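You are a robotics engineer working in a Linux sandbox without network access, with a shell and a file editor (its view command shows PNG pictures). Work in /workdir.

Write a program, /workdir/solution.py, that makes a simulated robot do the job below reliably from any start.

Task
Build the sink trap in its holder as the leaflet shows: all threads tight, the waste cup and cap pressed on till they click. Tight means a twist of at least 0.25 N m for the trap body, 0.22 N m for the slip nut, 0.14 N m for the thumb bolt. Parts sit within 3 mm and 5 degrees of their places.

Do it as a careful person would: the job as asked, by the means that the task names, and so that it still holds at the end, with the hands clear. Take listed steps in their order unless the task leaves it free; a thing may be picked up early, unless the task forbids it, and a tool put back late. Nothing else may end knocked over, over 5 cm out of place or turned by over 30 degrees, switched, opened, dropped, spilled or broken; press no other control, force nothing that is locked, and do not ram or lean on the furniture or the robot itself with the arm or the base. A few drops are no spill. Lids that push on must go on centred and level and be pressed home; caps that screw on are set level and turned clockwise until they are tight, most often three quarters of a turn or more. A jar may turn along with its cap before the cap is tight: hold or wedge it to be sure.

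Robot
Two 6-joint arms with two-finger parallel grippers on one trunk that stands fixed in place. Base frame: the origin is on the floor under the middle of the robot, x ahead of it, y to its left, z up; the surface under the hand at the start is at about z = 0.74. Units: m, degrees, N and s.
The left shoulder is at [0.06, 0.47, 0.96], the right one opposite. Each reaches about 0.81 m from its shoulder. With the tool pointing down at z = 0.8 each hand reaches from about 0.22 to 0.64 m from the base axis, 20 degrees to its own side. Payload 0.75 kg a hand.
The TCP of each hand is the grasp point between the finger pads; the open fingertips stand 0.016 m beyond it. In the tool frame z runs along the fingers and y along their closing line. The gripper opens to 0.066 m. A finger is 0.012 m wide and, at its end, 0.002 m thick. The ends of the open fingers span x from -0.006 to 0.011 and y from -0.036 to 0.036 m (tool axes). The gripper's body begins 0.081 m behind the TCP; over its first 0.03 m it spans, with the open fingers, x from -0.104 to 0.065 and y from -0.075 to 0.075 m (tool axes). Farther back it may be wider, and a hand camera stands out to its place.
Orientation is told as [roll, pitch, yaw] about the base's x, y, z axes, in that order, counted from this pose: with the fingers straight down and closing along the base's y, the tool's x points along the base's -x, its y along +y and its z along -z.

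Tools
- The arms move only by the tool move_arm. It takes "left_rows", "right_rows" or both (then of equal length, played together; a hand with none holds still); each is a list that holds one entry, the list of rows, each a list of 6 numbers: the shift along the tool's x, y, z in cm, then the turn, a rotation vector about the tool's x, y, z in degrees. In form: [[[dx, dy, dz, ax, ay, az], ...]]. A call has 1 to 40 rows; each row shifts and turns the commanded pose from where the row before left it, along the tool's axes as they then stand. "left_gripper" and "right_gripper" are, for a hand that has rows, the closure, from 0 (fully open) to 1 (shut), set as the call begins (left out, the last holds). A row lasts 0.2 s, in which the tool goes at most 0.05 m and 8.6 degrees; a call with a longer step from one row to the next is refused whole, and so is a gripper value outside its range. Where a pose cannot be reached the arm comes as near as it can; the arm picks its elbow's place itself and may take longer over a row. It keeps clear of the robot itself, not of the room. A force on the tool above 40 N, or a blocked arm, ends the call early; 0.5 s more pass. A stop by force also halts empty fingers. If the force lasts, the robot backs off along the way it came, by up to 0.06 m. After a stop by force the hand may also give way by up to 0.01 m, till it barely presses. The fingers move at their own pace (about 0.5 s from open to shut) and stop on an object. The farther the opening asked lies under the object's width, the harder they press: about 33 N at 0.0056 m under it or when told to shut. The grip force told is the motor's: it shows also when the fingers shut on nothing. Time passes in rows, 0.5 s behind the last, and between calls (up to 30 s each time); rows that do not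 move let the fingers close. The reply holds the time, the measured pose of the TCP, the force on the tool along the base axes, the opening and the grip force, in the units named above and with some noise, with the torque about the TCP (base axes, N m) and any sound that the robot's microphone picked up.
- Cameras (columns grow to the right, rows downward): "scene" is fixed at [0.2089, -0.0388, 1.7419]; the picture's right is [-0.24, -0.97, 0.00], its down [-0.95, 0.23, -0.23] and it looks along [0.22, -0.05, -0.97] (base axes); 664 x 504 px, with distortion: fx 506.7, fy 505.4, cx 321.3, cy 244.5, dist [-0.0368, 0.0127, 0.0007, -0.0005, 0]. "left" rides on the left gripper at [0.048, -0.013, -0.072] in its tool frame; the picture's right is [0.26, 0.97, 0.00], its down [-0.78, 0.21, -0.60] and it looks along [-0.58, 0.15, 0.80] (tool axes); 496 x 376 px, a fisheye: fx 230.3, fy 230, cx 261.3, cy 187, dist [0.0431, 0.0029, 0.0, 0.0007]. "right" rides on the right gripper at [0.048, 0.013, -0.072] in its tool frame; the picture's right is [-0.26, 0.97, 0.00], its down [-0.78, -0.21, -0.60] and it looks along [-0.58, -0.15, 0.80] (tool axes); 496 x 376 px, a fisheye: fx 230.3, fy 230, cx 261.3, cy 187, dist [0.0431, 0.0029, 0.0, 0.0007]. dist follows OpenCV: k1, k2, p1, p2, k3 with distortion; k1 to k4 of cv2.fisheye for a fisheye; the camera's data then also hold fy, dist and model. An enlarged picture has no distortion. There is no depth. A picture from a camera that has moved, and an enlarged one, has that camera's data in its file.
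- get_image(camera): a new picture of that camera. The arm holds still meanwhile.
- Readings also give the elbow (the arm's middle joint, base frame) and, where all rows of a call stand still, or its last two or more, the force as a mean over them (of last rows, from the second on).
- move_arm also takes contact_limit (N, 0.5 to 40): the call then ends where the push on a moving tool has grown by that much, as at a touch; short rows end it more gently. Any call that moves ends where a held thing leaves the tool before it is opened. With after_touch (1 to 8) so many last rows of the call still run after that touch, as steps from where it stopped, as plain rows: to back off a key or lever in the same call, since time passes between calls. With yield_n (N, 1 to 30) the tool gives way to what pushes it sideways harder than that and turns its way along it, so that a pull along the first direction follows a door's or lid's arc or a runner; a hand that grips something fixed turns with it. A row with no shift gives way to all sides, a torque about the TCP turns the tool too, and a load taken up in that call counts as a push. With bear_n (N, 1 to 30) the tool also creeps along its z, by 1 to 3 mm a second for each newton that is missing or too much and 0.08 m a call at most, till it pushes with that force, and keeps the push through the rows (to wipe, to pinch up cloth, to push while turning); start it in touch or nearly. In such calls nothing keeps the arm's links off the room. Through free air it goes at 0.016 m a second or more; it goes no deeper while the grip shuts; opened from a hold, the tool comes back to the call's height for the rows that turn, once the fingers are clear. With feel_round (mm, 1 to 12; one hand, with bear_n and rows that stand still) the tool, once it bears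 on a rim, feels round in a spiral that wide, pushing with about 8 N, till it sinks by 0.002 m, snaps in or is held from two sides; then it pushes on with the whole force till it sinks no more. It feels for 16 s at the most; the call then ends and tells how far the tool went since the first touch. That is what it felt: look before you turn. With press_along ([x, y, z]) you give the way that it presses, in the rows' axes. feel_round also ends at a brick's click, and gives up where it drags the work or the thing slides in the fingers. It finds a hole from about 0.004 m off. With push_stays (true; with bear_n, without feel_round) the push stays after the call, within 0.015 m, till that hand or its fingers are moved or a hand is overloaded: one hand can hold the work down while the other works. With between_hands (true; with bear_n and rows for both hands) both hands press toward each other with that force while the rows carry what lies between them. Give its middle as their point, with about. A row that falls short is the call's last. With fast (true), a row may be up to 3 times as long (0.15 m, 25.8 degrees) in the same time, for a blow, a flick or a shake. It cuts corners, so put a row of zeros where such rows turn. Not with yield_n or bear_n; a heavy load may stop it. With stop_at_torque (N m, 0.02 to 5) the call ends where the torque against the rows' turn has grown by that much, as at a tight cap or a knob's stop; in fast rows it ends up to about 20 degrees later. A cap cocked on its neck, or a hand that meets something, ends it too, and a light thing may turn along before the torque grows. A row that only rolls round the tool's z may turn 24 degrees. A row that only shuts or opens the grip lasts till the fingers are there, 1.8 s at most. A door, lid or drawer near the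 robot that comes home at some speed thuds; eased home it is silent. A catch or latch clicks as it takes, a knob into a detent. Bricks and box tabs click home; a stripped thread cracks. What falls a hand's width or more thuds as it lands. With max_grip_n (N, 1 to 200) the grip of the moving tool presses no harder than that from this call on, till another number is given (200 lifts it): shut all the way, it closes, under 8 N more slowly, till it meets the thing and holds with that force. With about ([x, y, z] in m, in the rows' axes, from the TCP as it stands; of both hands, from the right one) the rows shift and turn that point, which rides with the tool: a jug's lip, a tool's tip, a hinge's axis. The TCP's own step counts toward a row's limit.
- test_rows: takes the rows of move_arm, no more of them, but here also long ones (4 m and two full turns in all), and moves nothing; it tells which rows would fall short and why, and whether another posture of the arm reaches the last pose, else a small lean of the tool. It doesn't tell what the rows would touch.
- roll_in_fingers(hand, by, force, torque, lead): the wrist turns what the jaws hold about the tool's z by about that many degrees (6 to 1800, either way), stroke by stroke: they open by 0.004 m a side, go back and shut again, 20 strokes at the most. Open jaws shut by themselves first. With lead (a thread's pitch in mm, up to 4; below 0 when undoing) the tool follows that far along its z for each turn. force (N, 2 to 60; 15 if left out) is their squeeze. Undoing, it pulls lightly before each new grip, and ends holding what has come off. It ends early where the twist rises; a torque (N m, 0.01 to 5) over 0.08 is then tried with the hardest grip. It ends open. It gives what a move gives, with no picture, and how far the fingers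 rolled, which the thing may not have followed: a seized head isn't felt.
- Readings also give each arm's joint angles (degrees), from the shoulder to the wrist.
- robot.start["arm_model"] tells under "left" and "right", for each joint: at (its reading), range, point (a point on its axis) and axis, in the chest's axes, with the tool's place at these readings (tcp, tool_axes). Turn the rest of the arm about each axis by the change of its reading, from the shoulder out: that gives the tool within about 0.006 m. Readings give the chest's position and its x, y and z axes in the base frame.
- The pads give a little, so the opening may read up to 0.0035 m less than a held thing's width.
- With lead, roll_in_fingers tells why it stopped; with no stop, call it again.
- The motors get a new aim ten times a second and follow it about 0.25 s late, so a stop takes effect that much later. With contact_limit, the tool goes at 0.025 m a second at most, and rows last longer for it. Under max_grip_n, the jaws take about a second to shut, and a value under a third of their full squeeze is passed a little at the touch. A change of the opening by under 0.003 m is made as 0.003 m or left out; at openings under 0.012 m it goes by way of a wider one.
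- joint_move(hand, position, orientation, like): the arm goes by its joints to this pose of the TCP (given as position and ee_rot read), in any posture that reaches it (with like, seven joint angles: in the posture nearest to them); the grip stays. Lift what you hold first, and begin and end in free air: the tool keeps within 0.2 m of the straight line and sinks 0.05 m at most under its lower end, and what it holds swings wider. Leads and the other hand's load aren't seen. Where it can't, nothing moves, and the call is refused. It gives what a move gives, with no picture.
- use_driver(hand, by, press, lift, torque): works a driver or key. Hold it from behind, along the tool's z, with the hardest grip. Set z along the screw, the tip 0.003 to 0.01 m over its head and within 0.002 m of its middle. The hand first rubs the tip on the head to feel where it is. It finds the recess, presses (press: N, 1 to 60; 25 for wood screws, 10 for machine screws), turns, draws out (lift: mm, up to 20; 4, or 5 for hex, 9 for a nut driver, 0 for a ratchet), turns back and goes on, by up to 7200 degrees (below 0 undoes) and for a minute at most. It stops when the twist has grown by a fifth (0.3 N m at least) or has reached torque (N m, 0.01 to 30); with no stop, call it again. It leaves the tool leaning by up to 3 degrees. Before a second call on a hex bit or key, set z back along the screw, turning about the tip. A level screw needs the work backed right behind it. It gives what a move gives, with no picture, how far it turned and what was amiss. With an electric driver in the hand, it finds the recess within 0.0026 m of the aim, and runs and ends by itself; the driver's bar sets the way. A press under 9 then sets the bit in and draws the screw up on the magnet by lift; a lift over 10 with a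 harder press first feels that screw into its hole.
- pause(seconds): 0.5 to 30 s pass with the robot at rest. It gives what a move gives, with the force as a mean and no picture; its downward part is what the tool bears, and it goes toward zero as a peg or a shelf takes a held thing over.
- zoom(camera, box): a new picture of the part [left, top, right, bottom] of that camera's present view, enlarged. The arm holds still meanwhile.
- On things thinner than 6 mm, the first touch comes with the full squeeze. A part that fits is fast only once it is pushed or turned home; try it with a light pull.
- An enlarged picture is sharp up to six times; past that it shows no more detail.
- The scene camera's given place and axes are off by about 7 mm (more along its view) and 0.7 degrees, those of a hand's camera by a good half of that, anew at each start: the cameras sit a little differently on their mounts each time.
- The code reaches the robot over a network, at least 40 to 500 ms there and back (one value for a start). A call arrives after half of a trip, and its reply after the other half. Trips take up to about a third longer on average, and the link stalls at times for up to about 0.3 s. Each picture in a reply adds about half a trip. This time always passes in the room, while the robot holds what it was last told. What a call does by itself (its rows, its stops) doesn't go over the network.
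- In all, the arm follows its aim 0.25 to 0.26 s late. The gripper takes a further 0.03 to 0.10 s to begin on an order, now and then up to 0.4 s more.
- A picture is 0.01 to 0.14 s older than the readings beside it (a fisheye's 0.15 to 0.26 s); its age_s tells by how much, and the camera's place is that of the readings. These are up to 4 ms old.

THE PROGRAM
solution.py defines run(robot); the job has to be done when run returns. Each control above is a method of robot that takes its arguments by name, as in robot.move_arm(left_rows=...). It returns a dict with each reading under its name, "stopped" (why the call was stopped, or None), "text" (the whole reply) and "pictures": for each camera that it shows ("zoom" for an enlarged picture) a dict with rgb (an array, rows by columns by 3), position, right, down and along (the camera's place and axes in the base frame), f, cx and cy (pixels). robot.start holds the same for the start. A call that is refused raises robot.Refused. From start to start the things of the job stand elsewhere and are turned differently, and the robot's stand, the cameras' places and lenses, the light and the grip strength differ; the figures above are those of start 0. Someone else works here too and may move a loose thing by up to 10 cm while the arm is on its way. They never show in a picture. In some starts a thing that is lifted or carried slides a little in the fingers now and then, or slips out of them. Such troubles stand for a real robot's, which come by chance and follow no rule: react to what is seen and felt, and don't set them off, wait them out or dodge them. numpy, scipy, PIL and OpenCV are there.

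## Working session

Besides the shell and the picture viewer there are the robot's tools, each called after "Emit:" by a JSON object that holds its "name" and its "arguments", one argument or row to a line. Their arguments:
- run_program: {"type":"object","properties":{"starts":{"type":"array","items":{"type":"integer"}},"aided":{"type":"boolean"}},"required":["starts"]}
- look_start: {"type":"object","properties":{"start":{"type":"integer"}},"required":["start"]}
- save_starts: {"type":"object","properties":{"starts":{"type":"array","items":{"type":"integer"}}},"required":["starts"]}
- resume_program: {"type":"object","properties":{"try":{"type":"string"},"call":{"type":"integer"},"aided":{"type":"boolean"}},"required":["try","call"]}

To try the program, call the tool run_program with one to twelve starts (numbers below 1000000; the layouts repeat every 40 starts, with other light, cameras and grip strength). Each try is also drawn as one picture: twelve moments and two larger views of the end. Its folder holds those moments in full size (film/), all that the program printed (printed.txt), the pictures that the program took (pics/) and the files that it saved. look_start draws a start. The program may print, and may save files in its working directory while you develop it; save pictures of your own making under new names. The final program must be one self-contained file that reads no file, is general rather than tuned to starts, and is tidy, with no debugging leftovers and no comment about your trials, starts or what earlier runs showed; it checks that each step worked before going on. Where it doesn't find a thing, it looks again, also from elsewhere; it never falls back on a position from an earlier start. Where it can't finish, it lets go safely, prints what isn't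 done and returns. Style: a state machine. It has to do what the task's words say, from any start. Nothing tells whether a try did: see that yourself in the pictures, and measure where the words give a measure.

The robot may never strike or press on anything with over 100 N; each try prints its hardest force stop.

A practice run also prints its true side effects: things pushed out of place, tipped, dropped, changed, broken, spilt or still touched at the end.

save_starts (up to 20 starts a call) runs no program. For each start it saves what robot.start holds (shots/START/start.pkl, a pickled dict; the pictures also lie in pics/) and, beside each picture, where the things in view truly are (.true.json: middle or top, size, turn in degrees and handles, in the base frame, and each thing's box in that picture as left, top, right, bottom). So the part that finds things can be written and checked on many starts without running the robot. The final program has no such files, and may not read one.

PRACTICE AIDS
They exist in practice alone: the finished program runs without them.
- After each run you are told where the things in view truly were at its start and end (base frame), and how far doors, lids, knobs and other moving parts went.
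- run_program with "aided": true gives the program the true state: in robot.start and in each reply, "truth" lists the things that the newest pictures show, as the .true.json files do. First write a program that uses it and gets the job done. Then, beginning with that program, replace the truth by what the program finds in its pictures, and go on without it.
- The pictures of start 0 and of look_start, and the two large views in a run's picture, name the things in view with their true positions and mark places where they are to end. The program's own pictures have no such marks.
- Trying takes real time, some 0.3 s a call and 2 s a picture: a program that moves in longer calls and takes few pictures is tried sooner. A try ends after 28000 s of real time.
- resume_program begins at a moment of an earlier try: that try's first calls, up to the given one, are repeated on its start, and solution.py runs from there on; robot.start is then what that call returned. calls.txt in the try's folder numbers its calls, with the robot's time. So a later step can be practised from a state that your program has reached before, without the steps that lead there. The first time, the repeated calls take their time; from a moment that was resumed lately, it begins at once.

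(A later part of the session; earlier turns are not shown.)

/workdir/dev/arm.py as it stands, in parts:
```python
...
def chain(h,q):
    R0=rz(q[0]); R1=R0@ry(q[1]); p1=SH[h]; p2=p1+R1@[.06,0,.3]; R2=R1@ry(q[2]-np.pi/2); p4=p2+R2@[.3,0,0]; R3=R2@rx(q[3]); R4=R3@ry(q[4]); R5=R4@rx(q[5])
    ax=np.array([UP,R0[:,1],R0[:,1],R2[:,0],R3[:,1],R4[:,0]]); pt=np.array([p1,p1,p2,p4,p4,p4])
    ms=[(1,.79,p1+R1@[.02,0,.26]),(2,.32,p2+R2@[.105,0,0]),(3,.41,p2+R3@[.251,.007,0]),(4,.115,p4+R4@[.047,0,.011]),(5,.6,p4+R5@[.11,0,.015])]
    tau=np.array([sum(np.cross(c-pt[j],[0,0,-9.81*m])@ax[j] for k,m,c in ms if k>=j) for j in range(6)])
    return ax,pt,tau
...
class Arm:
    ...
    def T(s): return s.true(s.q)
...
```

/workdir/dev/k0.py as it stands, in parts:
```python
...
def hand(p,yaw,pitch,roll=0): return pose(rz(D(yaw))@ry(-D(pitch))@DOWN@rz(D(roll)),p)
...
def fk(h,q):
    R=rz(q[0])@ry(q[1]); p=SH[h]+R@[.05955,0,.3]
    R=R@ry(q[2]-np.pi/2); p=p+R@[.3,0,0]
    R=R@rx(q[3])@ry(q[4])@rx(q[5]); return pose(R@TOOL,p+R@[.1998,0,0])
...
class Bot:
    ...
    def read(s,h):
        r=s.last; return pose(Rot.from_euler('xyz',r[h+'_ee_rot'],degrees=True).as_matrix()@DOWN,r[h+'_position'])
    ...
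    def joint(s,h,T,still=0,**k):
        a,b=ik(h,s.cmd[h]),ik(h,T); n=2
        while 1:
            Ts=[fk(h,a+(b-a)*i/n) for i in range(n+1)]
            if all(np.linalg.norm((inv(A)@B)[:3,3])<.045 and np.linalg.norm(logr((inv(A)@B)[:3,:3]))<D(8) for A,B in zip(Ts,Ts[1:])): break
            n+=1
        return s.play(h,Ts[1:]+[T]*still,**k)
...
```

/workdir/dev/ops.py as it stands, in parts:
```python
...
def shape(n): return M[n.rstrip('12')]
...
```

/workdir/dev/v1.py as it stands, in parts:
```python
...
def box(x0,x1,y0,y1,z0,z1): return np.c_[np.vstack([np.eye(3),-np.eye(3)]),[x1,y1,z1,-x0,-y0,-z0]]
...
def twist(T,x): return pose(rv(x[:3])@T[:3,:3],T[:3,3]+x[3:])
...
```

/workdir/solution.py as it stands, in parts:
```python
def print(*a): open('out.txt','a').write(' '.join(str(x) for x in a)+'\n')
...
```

View /tmp/m.png

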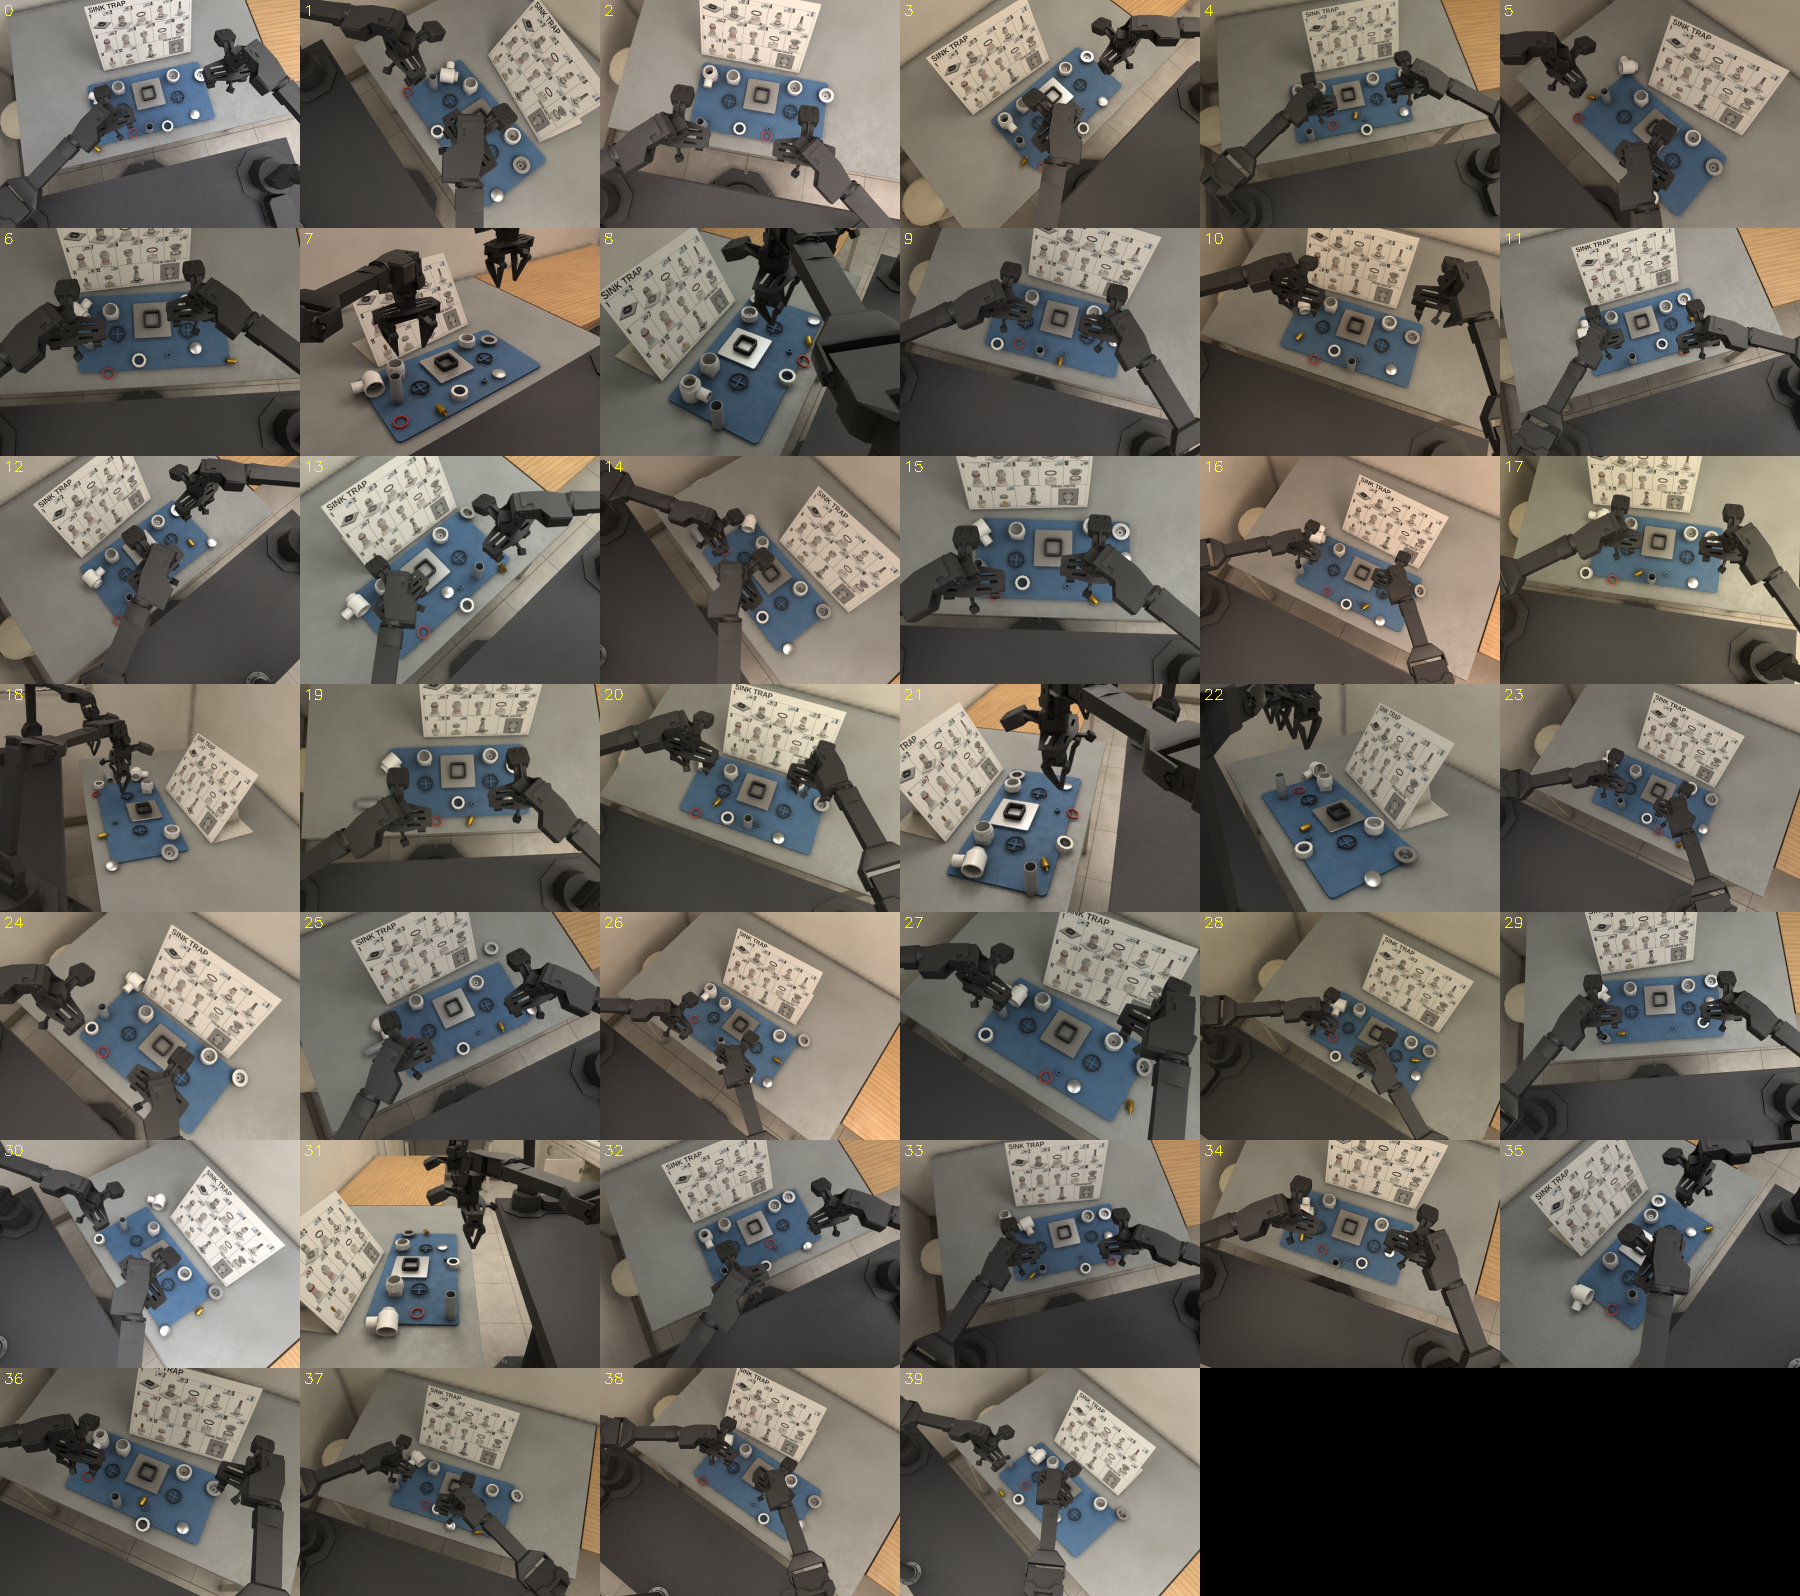

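```bash
mkdir -p /workdir/src && cd /workdir/src && cat > a_geometry.py <<'E'
"""Builds the sink trap in its holder, part by part, in the order of the leaflet.

The scene camera finds the board and the loose parts. Each part is then picked and put in under
the eye of a hand camera: outline models are fitted to its pictures, which also tells where the
soft arm really is. The state machine in `Job` runs the steps and recovers from setbacks.

Lengths are metres and angles radians, except in the tables, which are in millimetres and degrees.
Poses are 4 x 4 matrices. A twist is a rotation vector followed by a translation.
"""
from dataclasses import dataclass
from functools import cached_property, partial

import cv2
import numpy as np

MM = 1e-3
DEG = np.pi / 180
UP = np.array([0.0, 0.0, 1.0])


class Setback(Exception):
    """A step did not go as planned."""


# ---------------------------------------------------------------------------------------- geometry

def shift(x=0.0, y=0.0, z=0.0):
    """A translation; array arguments give a stack of them."""
    offset = np.stack(np.broadcast_arrays(x, y, z), -1)
    pose = np.tile(np.eye(4), offset.shape[:-1] + (1, 1))
    pose[..., :3, 3] = offset
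    return pose


def rotation(axis, angle):
    """A turn about a coordinate axis; an array of angles gives a stack of them."""
    i, j = (axis + 1) % 3, (axis + 2) % 3
    pose = np.tile(np.eye(4), np.shape(angle) + (1, 1))
    pose[..., i, i] = pose[..., j, j] = np.cos(angle)
    pose[..., j, i] = np.sin(angle)
    pose[..., i, j] = -np.sin(angle)
    return pose


rx, ry, rz = (partial(rotation, axis) for axis in range(3))
inverse = np.linalg.inv


def norm(vectors):
    return np.linalg.norm(vectors, axis=-1)


def unit(vectors):
    return vectors / (norm(vectors)[..., None] + 1e-12)


def wrap(angle):
    return (angle + np.pi) % (2 * np.pi) - np.pi


def circle(count):
    return np.arange(count) * 2 * np.pi / count


def apply(pose, points):
    """Points (or one point) carried by a pose (or by a stack of poses)."""
    if np.ndim(points) == 1:
        return pose[..., :3, :3] @ points + pose[..., :3, 3]
    return points @ np.swapaxes(pose[..., :3, :3], -1, -2) + pose[..., None, :3, 3]


def twisted(pose, twist, pivot=None):
    """The pose turned about the pivot (its own origin by default) and then shifted."""
    pivot = pose[:3, 3] if pivot is None else pivot
    motion = np.eye(4)
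    motion[:3, :3] = cv2.Rodrigues(np.array(twist[:3], float))[0]
    motion[:3, 3] = pivot - motion[:3, :3] @ pivot + twist[3:]
    return motion @ pose


def twist_between(start, end):
    turn = end[:3, :3] @ start[:3, :3].T
    axis = np.array([turn[2, 1] - turn[1, 2], turn[0, 2] - turn[2, 0], turn[1, 0] - turn[0, 1]]) / 2
    return np.r_[unit(axis) * np.arctan2(norm(axis), (np.trace(turn) - 1) / 2), end[:3, 3] - start[:3, 3]]


def lever(arm):
    """Carries a twist over to a point that lies `arm` from its pivot."""
    matrix = np.eye(6)
    matrix[3:, :3] = np.cross(np.eye(3), arm).T
    return matrix


def yaw_of(pose):
    return np.arctan2(pose[1, 0] - pose[0, 1], pose[0, 0] + pose[1, 1])


def tilt_of(pose):
    return np.arccos(np.clip(pose[..., 2, 2], -1, 1))


def raised(pose, height):
    return shift(z=height) @ pose


# -------------------------------------------------------------------------------------- kinematics

SHOULDERS = {"left": np.array([0.06, 0.47, 0.9601]), "right": np.array([0.06, -0.47, 0.9601])}
JOINT_SIGNS = {"left": np.array([-1, 1, 1, -1, 1, -1]), "right": np.ones(6)}
JOINT_AXES = (2, 1, 1, 0, 1, 0)
ELBOW_OFFSET, UPPER_ARM, FOREARM, HAND = 0.05955, 0.3, 0.3, 0.1998
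LINK_MASSES = np.array([0.0, 0.79, 0.32, 0.41, 0.115, 0.6])
LINK_CENTRES = np.array([(0, 0, 0), (20, 0, 260), (105, 0, 0), (-49, 7, 0), (47, 0, 11), (110, 0, 15)]) * MM
POINTING_DOWN = ry(np.pi)
FLANGE = shift(x=HAND) @ ry(np.pi / 2)
PAD = np.array([3.6, 0.0, 12.0]) * MM  # the point between the fingertips that holds a part


def link_frames(side, joints):
    """The frames of the six links, each with its origin on its joint's axis."""
    q = np.moveaxis(joints, -1, 0)
    frames = [shift(*SHOULDERS[side]) @ rz(q[0])]
    for step in (ry(q[1]), shift(ELBOW_OFFSET, 0, UPPER_ARM) @ ry(q[2] - np.pi / 2),
                 shift(x=FOREARM) @ rx(q[3]), ry(q[4]), rx(q[5])):
        frames.append(frames[-1] @ step)
    return frames


def forward(side, joints):
    return link_frames(side, joints)[-1] @ FLANGE


def backward(side, tool):
    """Joint angles with the elbow up and the wrist bent down; NaN where the pose is out of reach."""
    wrist = tool[..., :3, 3] - HAND * tool[..., :3, 2] - SHOULDERS[side]
    reach, upper = norm(wrist), np.hypot(ELBOW_OFFSET, UPPER_ARM)
    crank = np.arctan2(ELBOW_OFFSET, UPPER_ARM)
    with np.errstate(invalid="ignore"):
        lift = np.arccos((upper ** 2 + reach ** 2 - FOREARM ** 2) / (2 * upper * reach))
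        elbow = np.arccos((reach ** 2 - upper ** 2 - FOREARM ** 2) / (2 * upper * FOREARM)) + crank
    waist = np.arctan2(wrist[..., 1], wrist[..., 0])
    shoulder = np.arctan2(norm(wrist[..., :2]), wrist[..., 2]) - lift - crank
    m = ry(np.pi / 2 - shoulder - elbow) @ rz(-waist) @ tool @ ry(-np.pi / 2)
    return np.stack([waist, shoulder, elbow, np.arctan2(m[..., 1, 0], -m[..., 2, 0]),
                     np.arccos(np.clip(m[..., 0, 0], -1, 1)), np.arctan2(m[..., 0, 1], m[..., 0, 2])], -1)


def jacobian(side, joints, point):
    """The twist of the hand about a point for a unit turn of each joint."""
    frames = link_frames(side, joints)
    axes = np.array([frame[:3, axis] for frame, axis in zip(frames, JOINT_AXES)])
    return np.c_[axes, np.cross(axes, point - np.array(frames)[:, :3, 3])].T


def gravity_torques(side, joints):
    frames = link_frames(side, joints)
    moments = [mass * apply(frame, centre) for frame, centre, mass in zip(frames, LINK_CENTRES, LINK_MASSES)]
    torques = [(np.cross(sum(moments[j:]) - LINK_MASSES[j:].sum() * frame[..., :3, 3], -9.81 * UP)
                * frame[..., :3, axis]).sum(-1) for j, (frame, axis) in enumerate(zip(frames, JOINT_AXES))]
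    return np.stack(torques, -1)


def strain(joints):
    """How awkward a posture is: 0 if easy, infinite if stretched, singular or near a joint's end."""
    waist, shoulder, elbow, roll, bend, spin = np.moveaxis(np.asarray(joints) / DEG, -1, 0)
    allowed = ((abs(waist) < 120) & (shoulder > -70) & (shoulder < 66) & (elbow > 28) & (elbow < 165)
               & (abs(roll) < 162) & (bend > 17) & (bend < 118) & (abs(spin) < 163))
    excess = [(62 - elbow) / 14, (32 - bend) / 10, (abs(roll) - 90) / 50, (abs(spin) - 130) / 40]
    return np.where(allowed, (np.maximum(excess, 0) ** 2).sum(0), np.inf)


def hand_pose(heading, pitch, flip=0.0):
    """The tool with its pad at the origin, leaning by `pitch` to point along `heading`.

    The hand camera rides on the low side, or on the high side with a flip of half a turn.
    """
    return rz(heading) @ ry(-pitch) @ POINTING_DOWN @ rz(flip) @ shift(*-PAD)


E
cat > b_shapes.py <<'E'
# ------------------------------------------------------------------------------------------ shapes

def rim(radius, z, ripple=0.0, count=72):
    """Points and tangents of a level circle, with twelve flutes if it has a ripple."""
    angle = circle(count) + np.pi / count
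    phase = (angle * 6 / np.pi) % 1 - 0.5
    out = np.c_[np.cos(angle), np.sin(angle), 0 * angle]
    points = out * (radius + ripple * (4 * abs(phase) - 1))[:, None] + z * UP
    return points, unit(np.cross(UP, out) * radius + out * (ripple * np.sign(phase) * 24 / np.pi)[:, None])


def frame_line(x0, x1, y0, y1, radius, z, count):
    """Points and tangents of a level rectangle with round corners."""
    centres = [(x1 - radius, y1 - radius, z), (x0 + radius, y1 - radius, z),
               (x0 + radius, y0 + radius, z), (x1 - radius, y0 + radius, z)]
    points, outs = [], []
    for k, centre in enumerate(centres):
        angle = (k + np.r_[0.17, 0.5, 0.83, np.ones(count)]) * np.pi / 2
        along = np.r_[0, 0, 0, (np.arange(count) + 0.5) / count]
        outs.append(np.c_[np.cos(angle), np.sin(angle), 0 * angle])
        points.append(centre + radius * outs[-1] + np.outer(along, np.subtract(centres[(k + 1) % 4], centre)))
    return np.vstack(points), np.cross(UP, np.vstack(outs))


def square(half, radius, z, count):
    return frame_line(-half, half, -half, half, radius, z, count)


def convex_faces(corners):
    """The planes (normal, distance) that bound the convex hull of a few points."""
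    corners = np.array(corners, float)
    a, b, c = corners[np.indices((len(corners),) * 3).reshape(3, -1)]
    normals = unit(np.cross(b - a, c - a))
    planes = np.c_[normals, (normals * a).sum(1)]
    outer = (norm(normals) > 0.5) & ((corners @ normals.T).max(0) < planes[:, 3] + 1e-6)
    return np.unique(planes[outer].round(4), axis=0)


class Shape:
    """A rigid model in millimetres: the edges that show in a picture and the solids behind them.

    lines: (points, tangents) of sharp edges; flanks: (radius, z0, z1) of round walls seen in profile;
    tubes: (bore, radius, z0, z1); boxes: (x0, x1, y0, y1, z0, z1); hulls: planes; kids: (pose, Shape).
    """

    def __init__(self, lines=(), flanks=(), tubes=(), boxes=(), hulls=(), kids=()):
        self.points = np.vstack([np.zeros((0, 3))] + [points for points, _ in lines]) * MM
        self.tangents = np.vstack([np.zeros((0, 3))] + [tangents for _, tangents in lines])
        self.labels = np.repeat(np.arange(len(lines)), [len(points) for points, _ in lines])
        self.flanks = np.reshape(flanks, (-1, 3)) * MM
        self.tubes = np.reshape(tubes, (-1, 4)) * MM
        self.boxes = np.reshape(boxes, (-1, 3, 2)) * MM
        self.hulls = [planes * (1, 1, 1, MM) for planes in hulls]
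        self.hulls += [np.c_[np.r_[-np.eye(3), np.eye(3)], np.r_[-box[:, 0], box[:, 1]]] for box in self.boxes]
        self.kids = kids

    @cached_property
    def skin(self):
        """Points all over the round solids."""
        rings = [rim(radius, z, count=36)[0] for _, radius, z0, z1 in self.tubes
                 for z in np.linspace(z0, z1, 2 + int((z1 - z0) / (6 * MM)))]
        return np.vstack(rings + [apply(pose, kid.skin) for pose, kid in self.kids])

    def edges(self, eye):
        """Points, tangents and line labels of all the edges, for a camera at `eye`."""
        points, tangents, labels = [self.points], [self.tangents], [self.labels]
        for radius, z0, z1 in self.flanks:
            heights = np.linspace(z0, z1, max(3, round((z1 - z0) / (1.5 * MM))))
            for side in (1, -1):
                angle = np.arctan2(eye[1], eye[0]) + side * np.arccos(radius / max(radius, norm(eye[:2])))
                points.append(np.outer(heights, UP) + (radius * np.cos(angle), radius * np.sin(angle), 0))
                tangents.append(np.tile(UP, (len(heights), 1)))
                labels.append(np.full(len(heights), 20 + len(labels)))
        for pose, kid in self.kids:
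            kid_points, kid_tangents, kid_labels = kid.edges(apply(inverse(pose), eye))
            points.append(apply(pose, kid_points))
            tangents.append(kid_tangents @ pose[:3, :3].T)
            labels.append(kid_labels + 40)
        return np.vstack(points), np.vstack(tangents), np.concatenate(labels)

    def hides(self, points, eye, inset=0.25 * MM):
        """Which of the points lie behind a solid, seen from `eye`."""
        rays = eye - points + 1e-9
        bore, radius, z0, z1 = self.tubes.T[:, :, None]
        ends = np.sort([(z0 + inset - points[:, 2]) / rays[:, 2], (z1 - inset - points[:, 2]) / rays[:, 2]], 0)
        enter, leave = np.maximum(ends[0], 0), np.minimum(ends[1], 1)
        a, b, c = ((u[:, :2] * v[:, :2]).sum(1) for u, v in ((rays, rays), (rays, points), (points, points)))
        nearest, first, last = ((a * t + 2 * b) * t + c for t in (np.clip(-b / a, enter, leave), enter, leave))
        hidden = ((enter < leave) & (nearest < (radius - inset) ** 2)
                  & (np.maximum(first, last) > (bore + inset) ** 2)).any(0)
        for planes in self.hulls:
            slope = planes[:, :3] @ rays.T + 1e-12
            cross = (planes[:, 3:] - inset - planes[:, :3] @ points.T) / slope
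            hidden |= np.where(slope < 0, cross, 0).max(0, initial=0) < np.where(slope > 0, cross, 1).min(0, initial=1)
        for pose, kid in self.kids:
            hidden |= kid.hides(apply(inverse(pose), points), apply(inverse(pose), eye), inset)
        return hidden

    def distance(self, points):
        """Signed distance of the points from the solids, their bores left aside."""
        x, y, z = points.T
        radial = np.hypot(x, y)
        gaps = [(radial - radius, np.maximum(z0 - z, z - z1)) for _, radius, z0, z1 in self.tubes]
        gaps += [[np.maximum(low - v, v - high) for v, (low, high) in zip((x, y, z), box)] for box in self.boxes]
        distances = [np.sqrt((np.maximum(gap, 0) ** 2).sum(0)) + np.minimum(np.max(gap, 0), 0) for gap in gaps]
        return np.min(distances + [kid.distance(apply(inverse(pose), points)) for pose, kid in self.kids], 0)


@dataclass(eq=False)
class Thing:
    name: str
    shape: Shape
    pose: np.ndarray


def rims(*sizes):
    return [rim(*size) for size in sizes]


TABLE_TOP = 0.74
BOARD_TOP = TABLE_TOP + 8 * MM
BOARD_OUTLINE = (-175, 105, -265, 265)  # about the holder's place on it
RING_STANDS = ((-45, 125), (-45, -125))
BOARD = Shape(
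    lines=[frame_line(*BOARD_OUTLINE, 15, z, 150) for z in (0, -7)],
    boxes=[(-174, 104, -264, 264, -8, 0)])
BOARD_FITTINGS = Shape(
    tubes=[(0, 9, 0, 14)],
    boxes=[(x + 129 - dx, x + 129 + dx, y + 50 - dy, y + 50 + dy, 0, 7.5)
           for x, y in RING_STANDS for dx, dy in ((28, 2.5), (2.5, 28))])
FITTINGS_PLACE = shift(-129 * MM, -50 * MM)
HOLDER = Shape(
    lines=[square(65, 6, 9.8, 50), square(30.5, 10, 28.1, 20), square(30.5, 10, 9.8, 20),
           square(24.5, 3, 28.1, 16), square(22.7, 1, 9.8, 16)],
    boxes=[(-64.5, 64.5, -64.5, 64.5, 0, 9.8), (22.7, 30.5, -28, 28, 9.8, 26), (-30.5, -22.7, -28, 28, 9.8, 26),
           (-28, 28, 22.7, 30.5, 9.8, 26), (-28, 28, -30.5, -22.7, 9.8, 26)])
TABLE = Shape(boxes=[(-240, 600, -900, 900, -60, -8)])
ROBOT_STAND = Shape(boxes=[(-300, 200, -700, 700, 600, 830), (-50, 170, 380, 560, 830, 1010),
                           (-50, 170, -560, -380, 830, 1010)])
LEAFLET_ZONE = Shape(boxes=[(0, 200, -270, 320, -100, 305)])
LEAFLET_PLACE = shift(118 * MM, 0, -8 * MM) @ ry(29 * DEG)

SEDIMENT_CUP = Shape(
    lines=rims((21, 56), (22.65, 56), (28, 22.2, 0.5), (28, 44, 0.5)) + [square(21.3, 4, 0, 12)],
    flanks=[(24, 45.5, 53.5), (28.35, 23, 42.5)],
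    tubes=[(21, 27.5, 22.2, 44), (21, 24, 44, 55), (21, 22.65, 55, 56), (0, 21, 0, 22.2)],
    boxes=[(-21.3, 21.3, -19.3, 19.3, 0, 22.2), (-19.3, 19.3, -21.3, 21.3, 0, 22.2)])
SEALING_RING = Shape(lines=rims((24.5, 0), (24.5, 3.8), (28.5, 0), (28.5, 3.8)), tubes=[(24.5, 28.5, 0, 3.8)])
OUTLET = Shape(lines=rims((15.3, 57.8), (13, 57.8)), flanks=[(15.3, 30.5, 55.5)], tubes=[(13, 15.3, 26, 57.8)])
TRAP_BODY = Shape(
    lines=rims((28.5, 0), (25.3, 0), (28.5, 53.5), (26.5, 55.5), (19, 68), (16.3, 68)),
    flanks=[(28.5, 1.5, 52.5), (20, 57.5, 65.5)],
    tubes=[(25.3, 28.5, 0, 53.5), (16.3, 26.5, 52, 55.5), (16.3, 20, 55.5, 67), (16.3, 19, 67, 68)],
    kids=[(shift(z=36 * MM) @ ry(np.pi / 2), OUTLET)])
DIP_TUBE = Shape(
    lines=rims((12.9, 0), (14.6, 0), (16, 1.5), (16, 93.5), (14.6, 95), (12.9, 95)),
    flanks=[(16, 2.5, 92.5)],
    tubes=[(12.9, 16, 1.5, 93.5), (12.9, 14.6, 0, 95)])
RED_WASHER = Shape(lines=rims((17.2, 0), (17.2, 7), (20, 0), (20, 7)), tubes=[(17.2, 20, 0, 7)])
SLIP_NUT = Shape(
    lines=rims((24.1, 0, 0.5), (24.1, 20, 0.5), (16.1, 20, 0.25), (20.5, 0)),
    flanks=[(24.45, 1.5, 18.5)],
    tubes=[(20.5, 23.6, 0, 20), (16.35, 21, 17, 20)])
WASTE_CUP = Shape(
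    lines=rims((19.8, 0), (28.5, 15.2), (28.5, 38), (22.6, 41), (20.5, 41)),
    flanks=[(19.8, 1.5, 12.5), (28.5, 15.5, 36.5)],
    tubes=[(16, 19.8, 0, 15.2), (20.5, 28.5, 15.2, 38), (20.5, 22.6, 38, 41), (0, 22, 15, 18)])
STRAINER = Shape(
    lines=rims((30, 17), (18.3, 17), (30, 15), (19, 0)),
    flanks=[(19, 1.5, 13.5)],
    tubes=[(18.3, 30, 15, 17), (18.3, 19, 0, 15), (0, 19, 0, 2)])
THUMB_BOLT = Shape(
    lines=[rim(*size, count=32) for size in ((9.6, 12), (9.6, 40), (8, 42), (2, 0))],
    flanks=[(9.6, 12.5, 38.5), (2.9, 2.5, 9.5)],
    tubes=[(0, 9.6, 12, 40), (0, 8, 40, 42), (0, 2.9, 1, 12)])
WASTE_CAP = Shape(lines=rims((21, 0), (21, 11.2)), flanks=[(21, 1.5, 8.5)], tubes=[(0, 21, 0, 11.2)])

FINGER_FACES = convex_faces([
    (-1, 0, 16), (8, 0, 16), (-1, 3, 16), (8, 3, 16), (-24.5, 6.5, -48), (31.5, 6.5, -48), (-7, 13.4, -12),
    (14.3, 13.4, -12), (-14, 27, -40), (21, 27, -40), (-20, 7, -81), (27, 7, -81), (-18, 26, -81), (25, 26, -81)])


def gripper_shape(width):
    finger = FINGER_FACES + np.outer(FINGER_FACES[:, 1] * width / 2 / MM + 1, (0, 0, 0, 1))
    return Shape(hulls=[finger, finger * (1, -1, 1, 1)], boxes=[(-22, 24, -75, 75, -115, -81)])


# Balls (x, y, z, radius) that stand in for the hand when paths are checked; the fingertips come first.
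FINGER_BALLS = np.array([
    (-1, 0.5, 16, 0), (8, 0.5, 16, 0), (-1, 3, 16, 0), (8, 3, 16, 0), (-1, 4.5, 5, 3.5), (8, 4.5, 5, 3.5),
    (-3.5, 7.5, -7, 5.5), (11, 7.5, -7, 5.5), (-7, 12, -23, 8.5), (14, 12, -23, 8.5),
    (-11, 18, -43, 13), (18, 18, -43, 13), (-8, 19, -66, 15), (15, 19, -66, 15)]) * MM
PALM_BALLS = np.array(
    [(x, y, -97, 26) for x in (-8, 10) for y in (-58, -20, 20, 58)]
    + [(x, y, z, 26) for x in (-88, -52) for y in (-10, 10) for z in (-96, -124)]
    + [(50, y, z, 22) for y in (-16, 16) for z in (-78, -102)]
    + [(0, 0, z, 46) for z in (-140, -175, -210)]) * MM
TIP_COUNT = 8


def hand_balls(width):
    finger = FINGER_BALLS + (0, width / 2, 0, 0)
    return np.vstack([np.stack([finger, finger * (1, -1, 1, 1)], 1).reshape(-1, 4), PALM_BALLS])


def arm_balls(side, joints, riding):
    """Centres and radii of the balls that ride on the tool and of those along the arm's links."""
    frames = link_frames(side, joints)
    along = np.linspace(0.15, 1, 6)[:, None]
    centres = [apply(frames[-1] @ FLANGE, riding[:, :3]), apply(frames[2], (1 - along) * (FOREARM, 0, 0)),
               apply(frames[1], along[2:] * (ELBOW_OFFSET, 0, UPPER_ARM))]
    return np.concatenate(centres, -2), np.r_[riding[:, 3], np.full(10, 50 * MM)]


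E
cat > /tmp/t.py <<'E'
import sys,time
sys.path.insert(0,'/workdir/dev')
exec(open('/workdir/src/a_geometry.py').read()+open('/workdir/src/b_shapes.py').read())
import k0, arm as A
q=np.array([.3,.2,1.2,.5,.9,-2.])
print(abs(forward('left',q)-k0.fk('left',q)).max(), abs(backward('left',forward('left',q))-q).max())
print(gravity_torques('left',q),A.chain('left',q)[2]); print(abs(jacobian('left',q,UP)-A.jacobian('left',q,UP)).max())
print(abs(hand_pose(.3,.5)@shift(*PAD)-k0.hand([0,0,0],.3/DEG,.5/DEG)).max(), FINGER_FACES.shape)
Q=np.random.rand(100000,6); t=time.time(); T=forward('left',Q); print(time.time()-t); t=time.time(); backward('left',T); print(time.time()-t)
t=time.time(); [forward('left',q) for i in range(1000)]; print(time.time()-t)
P=np.random.rand(2000,3)*.1; t=time.time(); g=gripper_shape(.04); g.hides(P,np.array([.048,0,-.07])); print(time.time()-t); t=time.time(); TRAP_BODY.hides(P,np.array([.048,0,-.07])); print(time.time()-t);t=time.time(); TRAP_BODY.distance(P); print(time.time()-t)
E
OMP_NUM_THREADS=1 python3 /tmp/t.py
```

```text
5.551115123125783e-17 5.551115123125783e-16
[ 0.    6.1   3.88 -0.36  0.46 -0.07] [ 0.    6.11  3.88 -0.36  0.46 -0.07]
0.00044102996002853834
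1.1102230246251565e-16 (15, 4)
1.1718437671661377
0.11329793930053711
0.23188233375549316
0.002376556396484375
0.002183198928833008
0.0007243156433105469
```

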